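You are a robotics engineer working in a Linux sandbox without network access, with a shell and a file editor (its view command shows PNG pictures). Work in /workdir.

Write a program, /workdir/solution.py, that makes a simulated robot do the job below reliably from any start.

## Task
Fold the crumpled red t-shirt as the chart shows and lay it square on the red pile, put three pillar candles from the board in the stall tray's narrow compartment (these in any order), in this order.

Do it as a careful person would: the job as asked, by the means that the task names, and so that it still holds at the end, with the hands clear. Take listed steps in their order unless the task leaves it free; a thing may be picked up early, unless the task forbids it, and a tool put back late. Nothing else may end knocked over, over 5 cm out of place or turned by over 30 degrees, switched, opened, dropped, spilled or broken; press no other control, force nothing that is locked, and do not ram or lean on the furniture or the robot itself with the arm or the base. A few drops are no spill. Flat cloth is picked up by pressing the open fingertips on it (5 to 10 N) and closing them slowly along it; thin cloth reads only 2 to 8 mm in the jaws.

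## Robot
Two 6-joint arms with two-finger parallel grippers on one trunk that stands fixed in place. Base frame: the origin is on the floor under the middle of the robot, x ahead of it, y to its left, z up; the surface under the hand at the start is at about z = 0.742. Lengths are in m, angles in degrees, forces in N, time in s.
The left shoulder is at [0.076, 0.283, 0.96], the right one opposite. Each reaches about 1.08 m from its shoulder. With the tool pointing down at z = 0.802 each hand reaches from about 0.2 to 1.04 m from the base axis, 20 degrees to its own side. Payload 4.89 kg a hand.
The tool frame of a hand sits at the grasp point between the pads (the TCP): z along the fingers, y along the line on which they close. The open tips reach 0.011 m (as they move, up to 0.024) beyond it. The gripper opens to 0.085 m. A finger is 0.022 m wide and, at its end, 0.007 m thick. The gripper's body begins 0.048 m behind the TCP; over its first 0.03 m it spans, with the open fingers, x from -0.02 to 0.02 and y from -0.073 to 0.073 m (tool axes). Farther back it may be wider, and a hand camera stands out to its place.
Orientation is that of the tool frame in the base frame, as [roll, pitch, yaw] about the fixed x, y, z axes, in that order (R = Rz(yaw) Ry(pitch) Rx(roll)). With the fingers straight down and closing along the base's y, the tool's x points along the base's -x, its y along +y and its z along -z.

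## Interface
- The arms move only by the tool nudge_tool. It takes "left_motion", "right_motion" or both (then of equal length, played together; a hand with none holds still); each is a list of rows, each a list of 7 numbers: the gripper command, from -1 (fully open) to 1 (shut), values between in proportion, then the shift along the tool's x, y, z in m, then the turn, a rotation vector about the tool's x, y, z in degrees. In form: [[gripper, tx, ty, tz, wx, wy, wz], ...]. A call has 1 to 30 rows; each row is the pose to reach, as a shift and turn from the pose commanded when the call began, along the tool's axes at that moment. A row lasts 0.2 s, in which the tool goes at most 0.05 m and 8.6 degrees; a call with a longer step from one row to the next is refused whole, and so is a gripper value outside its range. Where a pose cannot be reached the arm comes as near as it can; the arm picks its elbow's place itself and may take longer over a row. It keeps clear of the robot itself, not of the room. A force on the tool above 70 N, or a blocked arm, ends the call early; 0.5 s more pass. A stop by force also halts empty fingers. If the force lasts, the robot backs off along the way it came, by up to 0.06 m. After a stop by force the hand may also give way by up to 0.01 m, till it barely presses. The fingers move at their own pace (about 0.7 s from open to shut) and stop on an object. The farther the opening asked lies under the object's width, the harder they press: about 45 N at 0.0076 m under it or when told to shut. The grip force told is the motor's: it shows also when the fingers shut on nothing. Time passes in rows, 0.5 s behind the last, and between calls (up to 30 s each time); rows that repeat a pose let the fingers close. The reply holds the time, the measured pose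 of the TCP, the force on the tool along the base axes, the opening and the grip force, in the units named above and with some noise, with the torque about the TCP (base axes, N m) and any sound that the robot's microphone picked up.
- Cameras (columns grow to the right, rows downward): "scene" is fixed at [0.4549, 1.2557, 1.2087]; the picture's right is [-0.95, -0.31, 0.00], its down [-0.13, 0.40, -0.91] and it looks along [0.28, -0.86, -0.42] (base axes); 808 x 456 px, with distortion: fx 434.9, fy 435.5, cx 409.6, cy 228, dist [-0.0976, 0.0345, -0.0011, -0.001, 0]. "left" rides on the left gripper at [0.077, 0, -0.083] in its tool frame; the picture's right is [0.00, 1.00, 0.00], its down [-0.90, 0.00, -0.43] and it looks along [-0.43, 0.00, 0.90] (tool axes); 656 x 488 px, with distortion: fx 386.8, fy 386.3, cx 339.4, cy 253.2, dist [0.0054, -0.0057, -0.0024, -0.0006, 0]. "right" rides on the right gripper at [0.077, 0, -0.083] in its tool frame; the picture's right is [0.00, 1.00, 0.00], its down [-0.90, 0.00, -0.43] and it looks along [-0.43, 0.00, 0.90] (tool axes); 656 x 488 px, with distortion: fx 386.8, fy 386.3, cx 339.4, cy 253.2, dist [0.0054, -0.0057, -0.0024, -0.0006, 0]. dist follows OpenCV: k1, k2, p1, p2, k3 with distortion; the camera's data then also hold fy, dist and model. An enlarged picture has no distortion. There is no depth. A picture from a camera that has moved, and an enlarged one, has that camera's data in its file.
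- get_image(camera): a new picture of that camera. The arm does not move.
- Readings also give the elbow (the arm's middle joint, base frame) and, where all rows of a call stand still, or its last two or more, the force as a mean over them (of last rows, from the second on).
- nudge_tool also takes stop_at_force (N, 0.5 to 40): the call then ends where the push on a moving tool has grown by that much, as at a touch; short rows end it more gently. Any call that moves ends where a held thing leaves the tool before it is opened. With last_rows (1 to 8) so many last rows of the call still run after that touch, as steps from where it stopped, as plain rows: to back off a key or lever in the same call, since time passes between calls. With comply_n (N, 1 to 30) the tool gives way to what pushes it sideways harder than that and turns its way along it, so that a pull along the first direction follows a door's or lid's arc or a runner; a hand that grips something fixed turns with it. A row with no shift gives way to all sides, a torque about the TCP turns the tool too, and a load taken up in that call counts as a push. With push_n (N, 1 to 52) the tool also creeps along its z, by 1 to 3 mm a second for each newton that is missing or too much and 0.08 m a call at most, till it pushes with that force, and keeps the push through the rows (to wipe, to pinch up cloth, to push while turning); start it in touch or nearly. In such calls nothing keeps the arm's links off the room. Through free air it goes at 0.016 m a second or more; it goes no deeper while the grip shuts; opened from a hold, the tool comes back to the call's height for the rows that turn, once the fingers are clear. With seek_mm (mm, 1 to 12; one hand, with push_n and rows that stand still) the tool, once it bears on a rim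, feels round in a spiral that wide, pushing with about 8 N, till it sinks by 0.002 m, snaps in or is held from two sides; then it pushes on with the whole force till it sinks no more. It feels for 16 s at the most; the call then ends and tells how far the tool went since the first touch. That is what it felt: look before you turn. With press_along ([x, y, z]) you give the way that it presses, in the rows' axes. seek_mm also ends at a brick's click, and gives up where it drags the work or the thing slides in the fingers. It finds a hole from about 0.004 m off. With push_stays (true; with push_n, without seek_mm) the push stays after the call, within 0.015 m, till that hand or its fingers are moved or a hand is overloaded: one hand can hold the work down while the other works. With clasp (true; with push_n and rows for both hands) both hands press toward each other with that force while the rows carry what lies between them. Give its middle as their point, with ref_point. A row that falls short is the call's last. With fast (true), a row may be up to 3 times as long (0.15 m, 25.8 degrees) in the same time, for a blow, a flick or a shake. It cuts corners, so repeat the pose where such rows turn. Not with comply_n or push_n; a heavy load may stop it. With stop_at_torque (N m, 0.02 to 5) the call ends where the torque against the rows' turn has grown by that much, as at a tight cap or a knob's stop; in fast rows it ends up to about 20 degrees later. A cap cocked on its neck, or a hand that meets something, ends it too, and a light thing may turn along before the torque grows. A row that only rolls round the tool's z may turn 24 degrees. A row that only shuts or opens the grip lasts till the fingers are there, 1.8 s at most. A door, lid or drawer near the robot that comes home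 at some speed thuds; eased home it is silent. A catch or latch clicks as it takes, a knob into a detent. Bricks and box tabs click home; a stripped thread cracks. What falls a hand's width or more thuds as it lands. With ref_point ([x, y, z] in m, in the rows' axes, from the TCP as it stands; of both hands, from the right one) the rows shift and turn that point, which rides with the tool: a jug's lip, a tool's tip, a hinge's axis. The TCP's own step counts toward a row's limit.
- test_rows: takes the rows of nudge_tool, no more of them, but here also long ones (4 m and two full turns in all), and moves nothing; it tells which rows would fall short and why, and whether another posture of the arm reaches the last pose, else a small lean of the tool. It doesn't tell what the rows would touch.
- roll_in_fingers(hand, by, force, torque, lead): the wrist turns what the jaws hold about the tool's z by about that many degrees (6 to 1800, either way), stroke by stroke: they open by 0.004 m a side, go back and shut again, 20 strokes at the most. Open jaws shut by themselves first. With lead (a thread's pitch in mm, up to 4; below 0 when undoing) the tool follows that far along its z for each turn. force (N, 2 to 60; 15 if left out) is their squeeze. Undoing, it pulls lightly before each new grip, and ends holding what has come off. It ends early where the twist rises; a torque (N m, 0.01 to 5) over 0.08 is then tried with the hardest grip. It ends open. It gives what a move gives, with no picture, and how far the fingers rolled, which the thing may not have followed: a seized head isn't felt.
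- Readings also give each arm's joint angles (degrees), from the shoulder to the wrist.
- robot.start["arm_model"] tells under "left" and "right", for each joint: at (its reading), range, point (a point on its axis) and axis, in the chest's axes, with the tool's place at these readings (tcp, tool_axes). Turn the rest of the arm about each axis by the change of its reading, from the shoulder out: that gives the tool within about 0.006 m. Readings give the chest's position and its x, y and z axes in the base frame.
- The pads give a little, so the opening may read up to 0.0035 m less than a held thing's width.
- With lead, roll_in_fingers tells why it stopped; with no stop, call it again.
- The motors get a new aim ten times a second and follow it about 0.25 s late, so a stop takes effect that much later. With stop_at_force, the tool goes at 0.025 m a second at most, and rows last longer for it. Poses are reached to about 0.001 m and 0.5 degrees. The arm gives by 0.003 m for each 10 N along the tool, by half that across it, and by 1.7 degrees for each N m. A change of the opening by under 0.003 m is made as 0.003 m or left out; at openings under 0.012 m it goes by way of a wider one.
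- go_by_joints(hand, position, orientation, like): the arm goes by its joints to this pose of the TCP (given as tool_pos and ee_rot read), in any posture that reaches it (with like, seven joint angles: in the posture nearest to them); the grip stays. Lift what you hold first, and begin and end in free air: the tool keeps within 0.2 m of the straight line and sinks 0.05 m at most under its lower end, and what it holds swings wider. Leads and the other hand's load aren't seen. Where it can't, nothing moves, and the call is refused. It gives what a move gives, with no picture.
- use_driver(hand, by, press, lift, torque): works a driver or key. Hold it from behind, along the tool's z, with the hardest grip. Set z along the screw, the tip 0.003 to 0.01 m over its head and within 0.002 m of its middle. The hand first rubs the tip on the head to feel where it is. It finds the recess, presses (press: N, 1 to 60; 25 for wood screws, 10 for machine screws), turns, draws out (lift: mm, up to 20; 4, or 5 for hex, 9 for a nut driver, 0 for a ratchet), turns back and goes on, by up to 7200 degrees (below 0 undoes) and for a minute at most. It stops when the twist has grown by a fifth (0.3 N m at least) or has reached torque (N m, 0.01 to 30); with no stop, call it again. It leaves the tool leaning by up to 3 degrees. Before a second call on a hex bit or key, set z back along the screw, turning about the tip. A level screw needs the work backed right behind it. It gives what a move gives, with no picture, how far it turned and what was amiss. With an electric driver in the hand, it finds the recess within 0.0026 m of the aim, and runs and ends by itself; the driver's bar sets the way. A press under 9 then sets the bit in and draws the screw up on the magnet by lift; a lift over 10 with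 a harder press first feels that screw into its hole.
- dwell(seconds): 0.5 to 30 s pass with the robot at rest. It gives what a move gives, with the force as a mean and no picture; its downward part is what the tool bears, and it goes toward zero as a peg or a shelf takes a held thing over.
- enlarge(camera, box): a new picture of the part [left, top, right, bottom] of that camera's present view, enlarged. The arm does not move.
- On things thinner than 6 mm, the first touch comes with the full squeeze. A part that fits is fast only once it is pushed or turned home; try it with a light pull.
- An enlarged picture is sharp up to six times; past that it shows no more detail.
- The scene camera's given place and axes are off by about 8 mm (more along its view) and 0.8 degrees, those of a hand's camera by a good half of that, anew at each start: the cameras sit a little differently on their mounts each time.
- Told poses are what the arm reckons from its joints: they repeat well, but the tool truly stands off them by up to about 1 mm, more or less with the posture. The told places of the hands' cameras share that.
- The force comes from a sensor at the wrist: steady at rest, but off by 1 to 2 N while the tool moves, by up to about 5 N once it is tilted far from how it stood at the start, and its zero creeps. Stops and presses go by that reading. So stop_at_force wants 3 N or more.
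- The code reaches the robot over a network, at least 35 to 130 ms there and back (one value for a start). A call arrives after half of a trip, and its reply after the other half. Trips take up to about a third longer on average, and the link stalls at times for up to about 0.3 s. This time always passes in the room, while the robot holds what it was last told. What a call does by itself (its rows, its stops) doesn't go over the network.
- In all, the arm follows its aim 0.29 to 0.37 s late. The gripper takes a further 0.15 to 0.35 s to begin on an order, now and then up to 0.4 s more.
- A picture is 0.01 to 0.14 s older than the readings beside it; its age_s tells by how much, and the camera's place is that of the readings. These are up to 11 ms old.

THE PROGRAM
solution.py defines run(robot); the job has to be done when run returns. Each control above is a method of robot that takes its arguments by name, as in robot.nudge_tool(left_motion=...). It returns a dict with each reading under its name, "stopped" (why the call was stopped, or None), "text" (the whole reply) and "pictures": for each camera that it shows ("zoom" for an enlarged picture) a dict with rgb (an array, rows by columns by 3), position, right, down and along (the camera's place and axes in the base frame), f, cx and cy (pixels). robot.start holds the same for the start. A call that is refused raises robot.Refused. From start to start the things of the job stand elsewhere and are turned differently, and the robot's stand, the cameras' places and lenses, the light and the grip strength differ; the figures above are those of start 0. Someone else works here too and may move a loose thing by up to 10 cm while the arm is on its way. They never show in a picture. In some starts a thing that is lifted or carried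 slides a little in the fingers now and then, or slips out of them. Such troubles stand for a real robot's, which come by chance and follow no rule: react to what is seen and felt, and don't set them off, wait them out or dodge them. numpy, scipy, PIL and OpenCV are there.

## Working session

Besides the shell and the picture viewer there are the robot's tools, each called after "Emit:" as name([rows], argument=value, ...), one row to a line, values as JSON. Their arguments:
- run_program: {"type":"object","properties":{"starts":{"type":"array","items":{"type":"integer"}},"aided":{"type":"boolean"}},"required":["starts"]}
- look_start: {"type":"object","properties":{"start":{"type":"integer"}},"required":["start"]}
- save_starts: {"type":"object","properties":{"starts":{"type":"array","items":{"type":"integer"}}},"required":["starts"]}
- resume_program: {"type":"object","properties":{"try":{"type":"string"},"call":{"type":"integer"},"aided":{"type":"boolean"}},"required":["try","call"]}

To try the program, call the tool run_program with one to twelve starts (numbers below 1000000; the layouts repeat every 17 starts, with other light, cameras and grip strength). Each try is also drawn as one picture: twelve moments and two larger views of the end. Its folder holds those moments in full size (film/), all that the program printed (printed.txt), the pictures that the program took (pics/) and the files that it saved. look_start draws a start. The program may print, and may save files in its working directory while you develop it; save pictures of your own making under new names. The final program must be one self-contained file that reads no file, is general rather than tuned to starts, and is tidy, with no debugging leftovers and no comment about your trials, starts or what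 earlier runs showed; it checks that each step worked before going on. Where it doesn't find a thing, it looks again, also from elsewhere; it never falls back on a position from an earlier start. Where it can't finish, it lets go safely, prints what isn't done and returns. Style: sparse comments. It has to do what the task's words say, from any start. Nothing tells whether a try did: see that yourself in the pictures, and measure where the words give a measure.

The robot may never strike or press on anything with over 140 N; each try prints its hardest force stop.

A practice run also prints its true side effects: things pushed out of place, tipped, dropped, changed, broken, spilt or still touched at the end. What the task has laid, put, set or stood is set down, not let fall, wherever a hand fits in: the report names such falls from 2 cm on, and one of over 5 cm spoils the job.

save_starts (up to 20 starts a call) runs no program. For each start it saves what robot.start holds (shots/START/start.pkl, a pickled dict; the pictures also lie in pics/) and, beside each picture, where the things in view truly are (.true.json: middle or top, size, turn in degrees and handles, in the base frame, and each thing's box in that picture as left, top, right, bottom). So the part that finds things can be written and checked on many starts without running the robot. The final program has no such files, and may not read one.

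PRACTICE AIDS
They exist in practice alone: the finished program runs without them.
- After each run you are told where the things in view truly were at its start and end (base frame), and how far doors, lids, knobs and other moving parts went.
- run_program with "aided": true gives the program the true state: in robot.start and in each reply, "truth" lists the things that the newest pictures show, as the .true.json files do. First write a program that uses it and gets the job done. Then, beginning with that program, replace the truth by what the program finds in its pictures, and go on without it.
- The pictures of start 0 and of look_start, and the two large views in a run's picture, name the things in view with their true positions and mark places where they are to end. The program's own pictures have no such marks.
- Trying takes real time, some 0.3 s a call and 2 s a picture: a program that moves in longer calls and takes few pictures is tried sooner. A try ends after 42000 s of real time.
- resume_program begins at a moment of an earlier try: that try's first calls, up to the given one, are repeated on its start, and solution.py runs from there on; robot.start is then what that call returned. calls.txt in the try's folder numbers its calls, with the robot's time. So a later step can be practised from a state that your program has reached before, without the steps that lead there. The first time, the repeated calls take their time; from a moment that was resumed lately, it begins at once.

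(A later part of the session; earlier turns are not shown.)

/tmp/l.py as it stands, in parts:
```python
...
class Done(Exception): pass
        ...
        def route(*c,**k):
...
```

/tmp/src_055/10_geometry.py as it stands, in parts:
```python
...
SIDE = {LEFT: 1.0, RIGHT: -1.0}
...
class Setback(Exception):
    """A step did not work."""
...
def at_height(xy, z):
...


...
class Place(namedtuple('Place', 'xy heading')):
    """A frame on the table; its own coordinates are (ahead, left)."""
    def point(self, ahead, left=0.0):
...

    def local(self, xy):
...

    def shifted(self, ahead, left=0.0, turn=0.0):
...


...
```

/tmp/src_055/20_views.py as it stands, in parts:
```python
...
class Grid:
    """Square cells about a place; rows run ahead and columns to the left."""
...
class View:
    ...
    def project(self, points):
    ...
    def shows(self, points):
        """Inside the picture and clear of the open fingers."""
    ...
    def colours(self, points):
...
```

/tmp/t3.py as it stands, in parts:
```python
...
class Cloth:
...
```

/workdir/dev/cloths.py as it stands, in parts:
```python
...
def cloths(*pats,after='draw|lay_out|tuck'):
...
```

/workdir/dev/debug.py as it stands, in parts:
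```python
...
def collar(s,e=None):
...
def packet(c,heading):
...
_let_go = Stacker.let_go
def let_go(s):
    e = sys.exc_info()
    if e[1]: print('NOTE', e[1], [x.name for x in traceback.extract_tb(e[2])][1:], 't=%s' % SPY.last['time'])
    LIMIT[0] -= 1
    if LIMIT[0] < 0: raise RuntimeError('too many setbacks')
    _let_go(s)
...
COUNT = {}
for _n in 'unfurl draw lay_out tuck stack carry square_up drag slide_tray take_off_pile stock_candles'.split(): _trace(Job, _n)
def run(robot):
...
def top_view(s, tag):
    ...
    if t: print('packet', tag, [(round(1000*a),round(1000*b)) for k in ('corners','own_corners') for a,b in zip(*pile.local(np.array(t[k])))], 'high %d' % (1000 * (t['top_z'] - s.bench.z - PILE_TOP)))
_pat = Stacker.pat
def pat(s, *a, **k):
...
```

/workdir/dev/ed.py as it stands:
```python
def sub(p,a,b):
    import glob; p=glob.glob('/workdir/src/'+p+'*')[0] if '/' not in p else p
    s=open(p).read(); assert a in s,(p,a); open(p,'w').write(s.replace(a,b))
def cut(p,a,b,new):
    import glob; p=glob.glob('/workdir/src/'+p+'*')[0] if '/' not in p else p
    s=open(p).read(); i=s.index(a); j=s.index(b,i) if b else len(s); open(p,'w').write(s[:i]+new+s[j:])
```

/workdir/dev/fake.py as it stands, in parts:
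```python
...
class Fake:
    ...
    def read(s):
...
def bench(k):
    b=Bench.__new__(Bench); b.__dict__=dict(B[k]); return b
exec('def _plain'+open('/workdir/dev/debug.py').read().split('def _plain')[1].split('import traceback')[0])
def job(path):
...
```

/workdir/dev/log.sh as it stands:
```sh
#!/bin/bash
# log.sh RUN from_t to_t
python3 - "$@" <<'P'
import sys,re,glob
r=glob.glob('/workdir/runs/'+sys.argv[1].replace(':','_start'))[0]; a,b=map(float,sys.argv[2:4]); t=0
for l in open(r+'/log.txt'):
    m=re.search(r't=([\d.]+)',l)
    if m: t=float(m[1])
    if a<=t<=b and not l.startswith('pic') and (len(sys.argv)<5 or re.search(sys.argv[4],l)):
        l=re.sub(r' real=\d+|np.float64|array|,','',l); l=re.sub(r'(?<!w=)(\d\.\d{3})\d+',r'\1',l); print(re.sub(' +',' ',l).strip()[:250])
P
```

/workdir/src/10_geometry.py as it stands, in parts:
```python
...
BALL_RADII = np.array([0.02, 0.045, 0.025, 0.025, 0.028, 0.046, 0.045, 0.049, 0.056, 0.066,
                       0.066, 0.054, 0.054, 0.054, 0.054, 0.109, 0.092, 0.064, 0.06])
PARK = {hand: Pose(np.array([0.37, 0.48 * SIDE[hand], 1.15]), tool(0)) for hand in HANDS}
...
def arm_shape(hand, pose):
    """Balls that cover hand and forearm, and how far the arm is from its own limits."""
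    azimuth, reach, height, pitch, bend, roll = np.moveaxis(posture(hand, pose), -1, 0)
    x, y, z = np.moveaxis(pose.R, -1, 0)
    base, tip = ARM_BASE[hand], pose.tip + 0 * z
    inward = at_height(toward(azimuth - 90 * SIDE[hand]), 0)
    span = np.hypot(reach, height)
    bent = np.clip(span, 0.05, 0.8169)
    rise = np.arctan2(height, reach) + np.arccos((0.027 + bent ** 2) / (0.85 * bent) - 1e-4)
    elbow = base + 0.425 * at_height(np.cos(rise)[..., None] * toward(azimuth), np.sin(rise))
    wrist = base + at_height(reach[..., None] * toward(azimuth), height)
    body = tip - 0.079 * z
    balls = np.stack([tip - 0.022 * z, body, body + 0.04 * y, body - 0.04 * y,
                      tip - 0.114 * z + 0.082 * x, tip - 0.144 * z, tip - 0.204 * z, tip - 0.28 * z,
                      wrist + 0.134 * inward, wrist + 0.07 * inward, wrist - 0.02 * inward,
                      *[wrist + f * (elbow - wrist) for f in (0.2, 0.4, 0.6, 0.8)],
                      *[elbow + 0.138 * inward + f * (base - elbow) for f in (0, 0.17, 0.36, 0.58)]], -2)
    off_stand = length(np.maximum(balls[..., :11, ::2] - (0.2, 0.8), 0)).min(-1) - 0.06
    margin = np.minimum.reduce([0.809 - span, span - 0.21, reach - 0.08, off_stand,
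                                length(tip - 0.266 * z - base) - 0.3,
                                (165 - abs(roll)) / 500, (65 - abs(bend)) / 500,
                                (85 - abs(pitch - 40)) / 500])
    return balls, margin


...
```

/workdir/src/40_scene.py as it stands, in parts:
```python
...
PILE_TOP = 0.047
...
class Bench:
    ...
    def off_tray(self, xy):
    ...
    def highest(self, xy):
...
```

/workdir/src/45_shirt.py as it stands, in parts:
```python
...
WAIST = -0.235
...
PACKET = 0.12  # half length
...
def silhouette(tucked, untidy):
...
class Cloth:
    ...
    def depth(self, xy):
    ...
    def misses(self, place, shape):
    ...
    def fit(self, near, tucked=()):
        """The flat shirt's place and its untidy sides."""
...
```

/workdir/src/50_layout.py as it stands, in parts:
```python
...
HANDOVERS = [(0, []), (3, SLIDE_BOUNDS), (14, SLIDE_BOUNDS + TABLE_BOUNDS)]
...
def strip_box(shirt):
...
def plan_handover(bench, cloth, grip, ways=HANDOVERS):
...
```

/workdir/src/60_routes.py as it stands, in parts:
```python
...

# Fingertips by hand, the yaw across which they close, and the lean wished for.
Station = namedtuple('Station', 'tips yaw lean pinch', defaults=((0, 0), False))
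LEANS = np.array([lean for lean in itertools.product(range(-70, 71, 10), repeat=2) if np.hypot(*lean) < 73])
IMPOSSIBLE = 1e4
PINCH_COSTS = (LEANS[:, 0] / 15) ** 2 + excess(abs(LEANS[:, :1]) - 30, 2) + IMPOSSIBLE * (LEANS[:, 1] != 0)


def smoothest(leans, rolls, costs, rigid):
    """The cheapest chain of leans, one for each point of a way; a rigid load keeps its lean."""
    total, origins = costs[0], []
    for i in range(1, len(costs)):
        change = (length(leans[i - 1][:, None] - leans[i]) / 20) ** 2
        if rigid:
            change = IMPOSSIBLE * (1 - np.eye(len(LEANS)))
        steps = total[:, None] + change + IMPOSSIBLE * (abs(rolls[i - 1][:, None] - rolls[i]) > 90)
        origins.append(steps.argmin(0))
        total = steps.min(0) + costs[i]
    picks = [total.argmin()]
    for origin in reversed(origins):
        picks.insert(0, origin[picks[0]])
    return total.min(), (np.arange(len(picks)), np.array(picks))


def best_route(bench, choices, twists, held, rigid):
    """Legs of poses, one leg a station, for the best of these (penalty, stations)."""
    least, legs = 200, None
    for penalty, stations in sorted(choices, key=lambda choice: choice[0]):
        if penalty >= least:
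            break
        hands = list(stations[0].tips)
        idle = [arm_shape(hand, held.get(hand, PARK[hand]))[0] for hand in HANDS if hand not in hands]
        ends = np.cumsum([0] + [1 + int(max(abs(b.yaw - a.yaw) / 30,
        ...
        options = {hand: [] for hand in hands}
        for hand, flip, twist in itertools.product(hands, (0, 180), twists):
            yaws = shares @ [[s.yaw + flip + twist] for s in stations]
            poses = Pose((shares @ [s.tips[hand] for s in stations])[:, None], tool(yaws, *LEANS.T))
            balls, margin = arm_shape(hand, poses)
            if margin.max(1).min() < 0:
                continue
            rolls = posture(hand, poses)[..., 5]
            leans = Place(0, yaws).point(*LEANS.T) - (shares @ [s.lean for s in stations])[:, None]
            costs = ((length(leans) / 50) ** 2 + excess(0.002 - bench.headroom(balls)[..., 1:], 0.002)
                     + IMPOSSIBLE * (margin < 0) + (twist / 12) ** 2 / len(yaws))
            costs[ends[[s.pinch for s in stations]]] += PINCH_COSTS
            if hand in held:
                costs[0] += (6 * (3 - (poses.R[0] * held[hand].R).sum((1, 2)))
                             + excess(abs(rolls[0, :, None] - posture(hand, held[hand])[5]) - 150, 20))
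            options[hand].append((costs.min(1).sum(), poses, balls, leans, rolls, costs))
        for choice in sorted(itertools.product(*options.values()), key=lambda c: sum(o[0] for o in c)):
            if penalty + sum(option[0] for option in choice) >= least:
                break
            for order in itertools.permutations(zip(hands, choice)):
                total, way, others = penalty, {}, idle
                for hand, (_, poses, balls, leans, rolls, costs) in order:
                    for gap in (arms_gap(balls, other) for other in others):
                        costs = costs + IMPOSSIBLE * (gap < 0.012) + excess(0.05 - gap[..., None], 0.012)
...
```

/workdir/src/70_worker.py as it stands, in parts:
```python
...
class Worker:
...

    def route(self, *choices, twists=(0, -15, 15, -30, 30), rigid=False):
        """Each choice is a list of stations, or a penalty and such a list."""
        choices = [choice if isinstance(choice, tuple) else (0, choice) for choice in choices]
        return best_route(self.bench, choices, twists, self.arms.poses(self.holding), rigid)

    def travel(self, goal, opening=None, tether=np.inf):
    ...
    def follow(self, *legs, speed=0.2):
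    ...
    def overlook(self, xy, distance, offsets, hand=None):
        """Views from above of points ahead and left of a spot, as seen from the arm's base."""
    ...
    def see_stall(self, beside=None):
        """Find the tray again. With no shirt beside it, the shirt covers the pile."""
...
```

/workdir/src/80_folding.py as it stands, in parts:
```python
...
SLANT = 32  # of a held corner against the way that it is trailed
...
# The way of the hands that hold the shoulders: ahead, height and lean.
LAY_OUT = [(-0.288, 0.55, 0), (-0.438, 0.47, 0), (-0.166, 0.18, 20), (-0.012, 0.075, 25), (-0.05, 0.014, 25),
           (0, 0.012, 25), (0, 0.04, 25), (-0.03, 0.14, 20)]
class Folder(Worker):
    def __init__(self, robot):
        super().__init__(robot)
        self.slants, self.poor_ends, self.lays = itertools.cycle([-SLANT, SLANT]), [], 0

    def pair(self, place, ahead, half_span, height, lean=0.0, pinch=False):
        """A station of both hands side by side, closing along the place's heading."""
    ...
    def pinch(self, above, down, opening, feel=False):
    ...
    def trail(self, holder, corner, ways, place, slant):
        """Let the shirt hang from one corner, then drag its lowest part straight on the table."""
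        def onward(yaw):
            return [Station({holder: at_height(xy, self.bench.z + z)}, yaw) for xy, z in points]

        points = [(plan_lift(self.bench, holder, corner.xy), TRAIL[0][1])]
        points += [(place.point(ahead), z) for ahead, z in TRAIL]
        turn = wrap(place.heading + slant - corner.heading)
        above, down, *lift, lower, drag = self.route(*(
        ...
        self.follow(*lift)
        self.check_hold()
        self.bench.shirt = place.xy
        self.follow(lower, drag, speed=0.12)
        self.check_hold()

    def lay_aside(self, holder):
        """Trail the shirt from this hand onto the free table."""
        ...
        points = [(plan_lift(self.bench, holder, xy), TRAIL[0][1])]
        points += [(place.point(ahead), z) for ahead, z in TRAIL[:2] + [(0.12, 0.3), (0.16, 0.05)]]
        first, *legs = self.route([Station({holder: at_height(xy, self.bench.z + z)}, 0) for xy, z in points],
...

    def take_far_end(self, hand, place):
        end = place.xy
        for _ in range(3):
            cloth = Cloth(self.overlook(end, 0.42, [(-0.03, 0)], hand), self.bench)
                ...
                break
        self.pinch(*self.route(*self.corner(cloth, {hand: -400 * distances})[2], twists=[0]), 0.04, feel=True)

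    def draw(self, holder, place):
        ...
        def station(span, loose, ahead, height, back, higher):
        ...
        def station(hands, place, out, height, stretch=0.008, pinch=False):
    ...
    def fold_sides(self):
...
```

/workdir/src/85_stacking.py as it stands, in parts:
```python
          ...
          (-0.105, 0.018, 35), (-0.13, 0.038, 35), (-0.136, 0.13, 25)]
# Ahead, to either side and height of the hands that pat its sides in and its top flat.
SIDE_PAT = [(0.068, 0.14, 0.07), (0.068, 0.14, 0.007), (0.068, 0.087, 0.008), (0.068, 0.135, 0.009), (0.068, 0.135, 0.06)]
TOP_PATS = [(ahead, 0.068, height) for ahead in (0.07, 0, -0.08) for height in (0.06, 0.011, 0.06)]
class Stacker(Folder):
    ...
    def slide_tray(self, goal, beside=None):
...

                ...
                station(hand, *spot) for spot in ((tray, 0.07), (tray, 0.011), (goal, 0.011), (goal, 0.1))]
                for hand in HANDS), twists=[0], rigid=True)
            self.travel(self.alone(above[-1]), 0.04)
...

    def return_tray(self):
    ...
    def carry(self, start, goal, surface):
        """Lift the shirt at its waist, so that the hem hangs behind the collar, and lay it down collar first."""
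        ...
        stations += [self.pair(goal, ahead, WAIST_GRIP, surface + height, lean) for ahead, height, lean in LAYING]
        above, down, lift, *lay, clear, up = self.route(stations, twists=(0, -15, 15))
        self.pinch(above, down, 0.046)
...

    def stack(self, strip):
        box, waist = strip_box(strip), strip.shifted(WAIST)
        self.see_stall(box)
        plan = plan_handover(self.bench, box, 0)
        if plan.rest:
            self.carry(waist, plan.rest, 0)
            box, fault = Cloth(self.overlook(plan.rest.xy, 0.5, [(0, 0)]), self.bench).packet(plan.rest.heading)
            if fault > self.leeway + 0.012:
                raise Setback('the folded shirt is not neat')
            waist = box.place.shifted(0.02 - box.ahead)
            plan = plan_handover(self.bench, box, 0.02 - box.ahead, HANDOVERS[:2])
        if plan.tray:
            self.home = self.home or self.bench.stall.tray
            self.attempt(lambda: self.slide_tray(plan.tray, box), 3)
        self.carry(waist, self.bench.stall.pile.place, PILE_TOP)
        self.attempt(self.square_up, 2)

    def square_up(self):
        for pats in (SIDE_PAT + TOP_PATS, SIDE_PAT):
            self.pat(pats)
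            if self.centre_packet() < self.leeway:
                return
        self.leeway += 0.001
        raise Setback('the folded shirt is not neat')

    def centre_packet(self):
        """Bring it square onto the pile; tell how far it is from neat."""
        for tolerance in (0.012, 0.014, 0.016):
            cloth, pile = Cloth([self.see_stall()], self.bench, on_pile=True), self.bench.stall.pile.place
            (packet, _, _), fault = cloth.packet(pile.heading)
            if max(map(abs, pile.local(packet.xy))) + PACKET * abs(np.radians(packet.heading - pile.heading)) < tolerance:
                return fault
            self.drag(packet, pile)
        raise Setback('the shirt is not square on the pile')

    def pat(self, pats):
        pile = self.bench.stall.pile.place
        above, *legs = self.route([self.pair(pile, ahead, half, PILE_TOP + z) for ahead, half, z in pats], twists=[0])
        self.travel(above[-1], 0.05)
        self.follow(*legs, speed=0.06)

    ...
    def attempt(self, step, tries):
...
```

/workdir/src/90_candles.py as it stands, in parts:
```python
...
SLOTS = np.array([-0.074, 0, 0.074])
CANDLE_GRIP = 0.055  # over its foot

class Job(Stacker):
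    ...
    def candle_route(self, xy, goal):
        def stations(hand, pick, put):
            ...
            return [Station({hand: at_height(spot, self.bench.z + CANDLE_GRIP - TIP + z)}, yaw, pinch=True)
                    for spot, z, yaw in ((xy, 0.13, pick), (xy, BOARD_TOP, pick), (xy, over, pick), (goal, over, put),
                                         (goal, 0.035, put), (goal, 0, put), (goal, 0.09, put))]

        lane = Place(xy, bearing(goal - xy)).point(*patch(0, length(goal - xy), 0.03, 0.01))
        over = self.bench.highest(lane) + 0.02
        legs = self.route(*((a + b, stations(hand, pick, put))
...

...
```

```bash
cd /workdir && for r in runs/06[2678]_*; do echo "$r: trail $(grep -E 'unfurl/trail/follow' $r/log.txt | sed -E 's/.*w=0\.0*([0-9]+).*/\1/' | uniq | tr '\n' ' ') | carry $(grep -E 'carry/follow' $r/log.txt | head -1 | grep -oE 'w=[0-9.]+' | tr '\n' ' ')"; done; dev/log.sh 068:187 428 475 | cut -c1-150; python3 dev/pick.py 4 400 068:187:44,45,48,52
```

```text
runs/062_start153: trail 4 33 4  | carry 
runs/062_start154: trail 46  | carry w=0.0066 w=0.0049 
runs/062_start158: trail 39 35 31  | carry 
runs/062_start161: trail 45 39 36  | carry 
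runs/066_start173: trail 4  | carry w=0.004 w=0.0068 
runs/066_start177: trail 41  | carry w=0.0075 w=0.0041 
runs/066_start179: trail 41  | carry w=0.0048 w=0.0048 
runs/066_start182: trail 4 32  | carry w=0.0043 w=0.0068 
runs/067_start172: trail 44  | carry w=0.0033 w=0.0059 
runs/067_start176: trail 4  | carry w=0.006 w=0.0067 
runs/067_start184: trail 68 64 32 4 36  | carry 
runs/067_start186: trail 42 27 3  | carry 
runs/068_start187: trail 4 45 53 65  | carry w=0.0065 w=0.004 
runs/068_start188: trail 45  | carry w=0.0067 w=0.0067 
runs/068_start192: trail 43 33 26  | carry w=0.0036 w=0.0036 
runs/068_start195: trail 35 32 35 32  | carry 
[see_cloth/overlook/travel] t=428.4 l: p=[0.816 0.225 1.204] F=[0.4 0.4 -0.5] w=0.0853 r: p=[0.370 -0.479 1.174] F=[-0.3 -0.8 -0.9] w=0.0853
collar 11.2 None
STEP unfurl call 128 t=428.4
route l: yaw -75 leans [0 0 10 36 14 14 14]
[trail/pinch/travel] t=432.6 l: p=[0.822 0.333 0.818] F=[0.1 0.1 0.0] w=0.0405 r: p=[0.369 -0.480 1.174] F=[0.3 -0.6 -0.7] w=0.0405
[unfurl/trail/pinch] t=436.0 l: p=[0.819 0.332 0.763] F=[-0.1 -0.4 2.4] w=0.0408 stopped in row 13 (left hand): the force on the tool changed by as mu
[unfurl/trail/pinch] t=437.3 l: p=[0.819 0.333 0.763] F=[-0.46 -0.09 3.91] w=0.0408
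[unfurl/trail/pinch] t=443.2 l: p=[0.819 0.332 0.764] F=[-1.52 -0.3 6.07] w=0.006
[unfurl/trail/follow] t=449.6 l: p=[0.507 0.270 1.436] F=[-0.2 -0.2 -0.6] w=0.0053
[unfurl/trail/follow] t=455.6 l: p=[0.836 0.590 1.106] F=[-0.1 -0.3 -0.6] w=0.0053
[take_far_end/overlook/travel] t=461.1 r: p=[0.574 0.304 1.049] F=[-0.6 -1.1 -0.9] w=0.0853
NOTE the shirt was not found ['place_shirt' 'fold_sides' 'spread' 'traced' 'unfurl' 'take_far_end' '_cloth' '__init__'] t=461.1
route l: yaw 0 leans [40 41 32 14 14]
[let_go/lay_aside/travel] t=466.4 l: p=[0.826 0.586 1.432] F=[1.1 -1.2 -2.3] w=0.0053 r: p=[0.373 -0.481 1.172] F=[0.2 -0.7 -0.8] w=0.0853
[let_go/lay_aside/follow] t=473.2 l: p=[0.660 0.436 0.879] F=[0.0 -0.1 0.3] w=0.0053
[let_go/lay_aside/follow] t=474.4 l: p=[0.654 0.448 0.807] F=[-0.2 -0.2 0.7] w=0.0053
```

View /tmp/a.png

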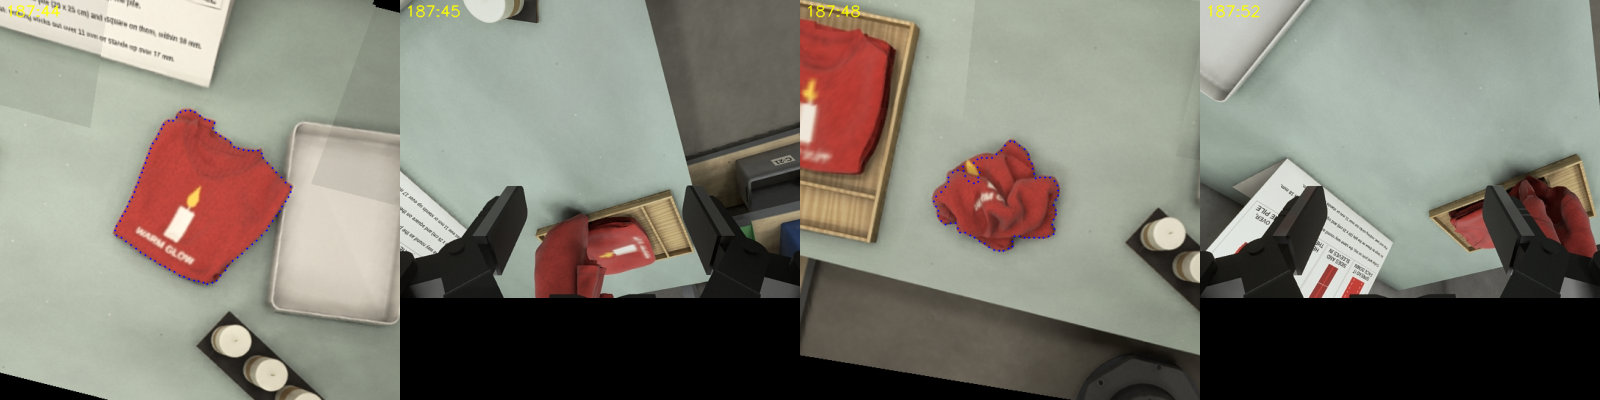

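```bash
cd /workdir && cat > /tmp/e.py <<'E'
exec(open('/workdir/dev/ed.py').read())
sub('10',"0.109, 0.092, 0.064, 0.06])","0.109, 0.092, 0.064, 0.06, 0.085])")
sub('10',"(0, 0.17, 0.36, 0.58)","(0, 0.17, 0.36, 0.58, 1)")
cut('60',"# Fingertips by hand","LEANS =","""# Fingertips by hand, the yaw across which they close, and the lean wished for: of both, and toward each other.
Station = namedtuple('Station', 'tips yaw lean pinch toe_in', defaults=((0, 0), False, 0))
""")
sub('60',"IMPOSSIBLE = 1e4\n","IMPOSSIBLE = 1e4\nRIGID = (IMPOSSIBLE, IMPOSSIBLE)\n")
cut('60',"def smoothest","        steps = total",'''def smoothest(leans, rolls, costs, stiffness):
    """The cheapest chain of leans, one for each point of a way; a stiff load resists their change."""
    total, origins, weights = costs[0], [], np.array([0.0025, 0.0025, *stiffness])
    for i in range(1, len(costs)):
        change = (leans[i - 1][:, None] - leans[i]) ** 2 @ weights
''')
sub('60',"held, rigid)","held, stiffness)")
sub('60',"costs, rigid)","costs, stiffness)")
sub('60',"""            leans = Place(0, yaws).point(*LEANS.T) - (shares @ [s.lean for s in stations])[:, None]
""","""            own = LEANS + (shares @ [(SIDE[hand] * s.toe_in, 0) for s in stations])[:, None]
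            leans = Place(0, yaws).point(*LEANS.T) - (shares @ [s.lean for s in stations])[:, None]
""")
sub('60',"poses, balls, leans, rolls, costs))","poses, balls, np.dstack([leans, own]), rolls, costs))")
sub('70',"rigid=False","stiffness=(0, 0)"); sub('70',"self.holding), rigid)","self.holding), stiffness)")
sub('85',"rigid=True","stiffness=RIGID"); sub('90',"rigid=True","stiffness=RIGID")
sub('85',"        above, down, lift, *lay, clear, up = self.route(stations, twists=(0, -15, 15))",
"""        stations[3:] = [station._replace(toe_in=TOE_IN) for station in stations[3:]]
        above, down, lift, *lay, clear, up = self.route(stations, twists=(0, -15, 15), stiffness=(0.04, 0))""")
sub('85',"# Ahead, to either side and","TOE_IN = 10  # keeps the hanging sides from splaying\n# Ahead, to either side and")
sub('80',"(-0.012, 0.075, 25), (-0.05, 0.014, 25),","(-0.045, 0.075, 25), (-0.075, 0.014, 25),")
# lumps
sub('80',"self.slants, self.poor_ends, self.lays = itertools.cycle([-SLANT, SLANT]), [], 0","self.slants, self.poor_ends, self.lays, self.hangs_short = itertools.cycle([-SLANT, SLANT]), [], 0, False")
sub('80',"TRAIL[:2] + [(0.12, 0.3), (0.16, 0.05)]","TRAIL[:2] + [(-0.18, 0.33), (0.15, 0.04)]")
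sub('80',"""        self.bench.shirt = place.xy
        self.follow(*legs)
""","""        self.bench.shirt, self.poor_ends = place.xy, [points[-1][0]] if self.hangs_short else []
        self.follow(*legs)
""")
sub('80',"        end = place.xy\n","        end, self.hangs_short = place.xy, True\n")
sub('80',"                break\n        self.pinch(*self.route(*self.corner","                break\n        self.hangs_short = False\n        self.pinch(*self.route(*self.corner")
cut('85',"    def stack(self","    def let_go",'''    def stack(self, strip):
        box, waist = strip_box(strip), strip.shifted(WAIST)
        self.see_stall(box)
        plan = plan_handover(self.bench, box, 0)
        if plan.rest:
            self.carry(waist, plan.rest, 0)
            box, fault = Cloth(self.overlook(plan.rest.xy, 0.5, [(0, 0)]), self.bench).packet(plan.rest.heading)
            if fault > self.leeway + 0.012:
                self.open_packet(box.place, 0)
                raise Setback('the folded shirt is not neat')
            waist = box.place.shifted(0.02 - box.ahead)
            plan = plan_handover(self.bench, box, 0.02 - box.ahead, HANDOVERS[:2])
        if plan.tray:
            self.home = self.home or self.bench.stall.tray
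            self.attempt(lambda: self.slide_tray(plan.tray, box), 3)
        self.carry(waist, self.bench.stall.pile.place, PILE_TOP)
        if not self.attempt(self.square_up, 2):
            self.leeway += 0.002
            raise Setback('the folded shirt is not neat and square on the pile')

    def square_up(self):
        """Pat the folded shirt into shape; tell whether it lies neat and square on the pile."""
        for pats in (SIDE_PAT + TOP_PATS, SIDE_PAT):
            above, *legs = self.route([self.pair(self.bench.stall.pile.place, ahead, half, PILE_TOP + height)
                                       for ahead, half, height in pats], twists=[0])
            self.travel(above[-1], 0.05)
            self.follow(*legs, speed=0.06)
            cloth, pile = Cloth([self.see_stall()], self.bench, on_pile=True), self.bench.stall.pile.place
            (packet, _, _), fault = cloth.packet(pile.heading)
            askew = max(map(abs, pile.local(packet.xy))) + PACKET * abs(np.radians(packet.heading - pile.heading))
            if max(fault, askew - 0.018) < self.leeway:
                return True
        return False

    def open_packet(self, packet, surface):
        """Lift the folded shirt by a corner of its waist, so that it falls open, and lay it aside."""
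        above, down = self.route(*([
            Station({hand: at_height(packet.point(-0.08, 0.045 * side), self.bench.z + surface + z)},
                    packet.heading + 90, pinch=True) for z in (0.07, 0.005)]
            for hand in HANDS for side in (1, -1)))
        self.pinch(above, down, 0.035, feel=True)
        self.hangs_short = True
        self.lay_aside(*self.holding)
        self.let_go()

    def place_shirt(self):
        on_pile = self.bench.off_tray(self.bench.shirt) < 0
        self.return_tray()
        if on_pile:
            self.open_packet(self.bench.stall.pile.place, PILE_TOP)
        self.stack(self.fold_sides())

''')
# candles
sub('90',"CANDLE_GRIP = 0.055","CANDLE_GRIP = 0.047")
sub('90',"(goal, 0.035, put)","(goal, 0.045, put)")
sub('90',"self.bench.highest(lane) + 0.02","self.bench.highest(lane) + 0.045")
sub('90',"((xy, 0.13, pick)","((xy, 0.138, pick)")
sub('90',"(goal, 0.09, put)","(goal, 0.1, put)")
cut('/workdir/dev/debug.py',"_pat = Stacker.pat",None,'''_square_up = Job.square_up
def square_up(s):
    ok = _square_up(s); top_view(s, 'patted'); return ok
Job.square_up = square_up
''')
sub('/workdir/dev/debug.py',"square_up drag slide_tray take_off_pile","square_up slide_tray open_packet")
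E
python3 /tmp/e.py; python3 /tmp/l.py | cut -c1-120
cat > /tmp/f.py <<'E'
exec(open('/workdir/dev/cloths.py').read())
for n,step,c,near,tucked in cloths('055','059','062','066','067','068',after='lay_out|tuck'):
    if step=='lay_out':
        k=c.collar(near); near=k.place if k else near
    s,un=c.fit(near,tucked)
    if not s: continue
    m=abs(c.misses(s,silhouette(tucked,un)))
    g=Grid(s.shifted(-.27),.19,.07,.002); P=at_height(g.xy,c.bench.z+.005); v=max(c.views,key=lambda v:v.shows(P).sum())
    R=np.log(cv2.remap(v.rgb,v.project(P).astype(np.float32),None,1)[...,0]+4.); ok=(g.depth(v.colours(P).red)>.007)*1.
    G=lambda s:ndimage.gaussian_filter(R*ok,s)/(ndimage.gaussian_filter(ok,s)+1e-6)
    print(n,step[:3],tucked,un,round(1000*np.quantile(m,.8)),round(1000*m.max()),'w',round(1000*np.quantile(abs(G(2)-G(7))[ok>0],.95)),end=' | ')
E
python3 /tmp/f.py
```

```text
067_start172 [(10, 0), (0, 0), (0, 0), (0, 0), (0, 0)] [(10, 0), (20, -4), (20, -2), (20, -4), (19, -5)]  [-0.007 -0.012
066_start173 [(10, 0), (0, 0), (0, 0), (0, 0), (0, 0)] [(10, 15), (20, 13), (20, 13), (20, 11), (19, 10)]  [-0.01  -0.00
067_start176 [(10, 0), (0, 0), (0, 0), (0, 0), (0, 0)] [(10, 0), (20, -2), (20, -2), (20, -4), (18, -7)]  [-0.008 -0.001
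066_start177 [(0, 0), (-10, 0), (-10, 0), (-10, 1), (-10, 2)] [(20, 0), (30, -3), (30, -3), (29, -6), (27, -11)]  [-0.00
066_start179 [(10, 0), (0, 0), (0, 0), (0, 0), (0, 0)] [(10, -15), (18, -22), (19, -20), (19, -20), (18, -22)]  [-0.011 
066_start182 [(0, 0), (0, 0), (0, 0), (0, 0), (0, 0)] [(20, 0), (40, -4), (40, 0), (40, -4), (39, -9)]  [-0.01  -0.007] 
068_start187 [(0, 0), (-10, 3), (-10, 2), (-10, 3), (-9, 3)] [(20, 0), (28, -9), (29, -6), (29, -6), (30, -3)]  box [235
068_start188 [(10, -15), (0, -15), (0, -15), (0, -15), (0, -15)] [(10, 0), (20, -2), (20, -2), (20, -4), (18, -7)]  box 
068_start192 [(0, 0), (-10, 3), (-10, 2), (-10, 3), (-9, 3)] [(20, -15), (29, -21), (30, -18), (29, -21), (28, -24)]  bo
055:120:21 lay [] [1] 4 17 w 23 | 055:123:31 lay [] [1] 6 10 w 37 | 055:123:39 lay [] [] 7 14 w 17 | 055:123:42 tuc [1] [] 5 11 w 26 | 055:123:45 tuc [1, -1] [] 7 12 w 23 | 055:126:26 lay [] [1] 8 27 w 31 | 055:126:42 lay [] [1, -1] 8 13 w 26 | 055:128:19 lay [] [] 8 22 w 23 | 055:128:22 tuc [-1] [] 7 28 w 28 | 055:128:25 tuc [-1, 1] [] 5 13 w 26 | 059:137:21 lay [] [1] 8 13 w 18 | 059:137:24 tuc [-1] [] 9 14 w 20 | 059:137:27 tuc [-1, 1] [] 9 19 w 34 | 059:141:29 lay [] [1] 5 10 w 15 | 059:141:32 tuc [-1] [] 10 16 w 18 | 059:141:35 tuc [-1, 1] [] 7 21 w 29 | 062:154:21 lay [] [] 3 7 w 21 | 062:154:24 tuc [-1] [] 4 14 w 21 | 062:154:27 tuc [-1, 1] [1] 3 17 w 30 | 062:154:30 tuc [-1] [] 5 20 w 17 | 062:154:33 tuc [-1, 1] [] 5 22 w 20 | 062:161:21 lay [] [] 6 19 w 15 | 067:172:21 lay [] [] 8 28 w 17 | 067:172:24 tuc [-1] [] 6 10 w 27 | 067:172:27 tuc [-1, 1] [] 5 7 w 26 | 066:173:21 lay [] [] 7 23 w 21 | 066:173:24 tuc [1] [] 8 14 w 31 | 066:173:27 tuc [1, -1] [] 12 16 w 34 | 067:176:21 lay [] [1] 5 13 w 19 | 067:176:24 tuc [-1] [-1] 6 15 w 24 | 067:176:27 tuc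 [1] [] 9 17 w 40 | 067:176:30 tuc [1, -1] [] 7 19 w 29 | 066:177:21 lay [] [] 12 33 w 24 | 066:177:24 tuc [-1] [] 8 17 w 44 | 066:177:27 tuc [-1, 1] [] 8 14 w 29 | 066:179:21 lay [] [1] 7 9 w 18 | 066:179:24 tuc [-1] [] 8 20 w 20 | 066:179:27 tuc [-1, 1] [] 7 20 w 20 | 066:182:32 lay [] [1] 6 11 w 27 | 066:182:35 tuc [-1] [] 10 18 w 41 | 066:182:38 tuc [-1, 1] [] 7 16 w 24 | 068:187:21 lay [] [] 7 12 w 22 | 068:187:31 lay [] [] 8 12 w 17 | 068:187:34 tuc [-1] [] 6 10 w 22 | 068:187:37 tuc [-1, 1] [] 7 15 w 30 | 068:188:21 lay [] [] 6 14 w 20 | 068:188:24 tuc [1] [1] 11 16 w 30 | 068:188:27 tuc [-1] [] 9 18 w 19 | 068:188:30 tuc [-1, 1] [] 5 22 w 22 | 068:192:35 lay [] [-1] 8 31 w 63 | 068:192:38 tuc [1] [] 9 31 w 27 | 068:192:41 tuc [-1] [1] 6 10 w 44 | 068:192:44 tuc [-1] [1] 6 10 w 43 | 068:192:47 tuc [-1, 1] [] 11 21 w 63 | 068:195:21 lay [] [-1] 6 9 w 16 | 
```

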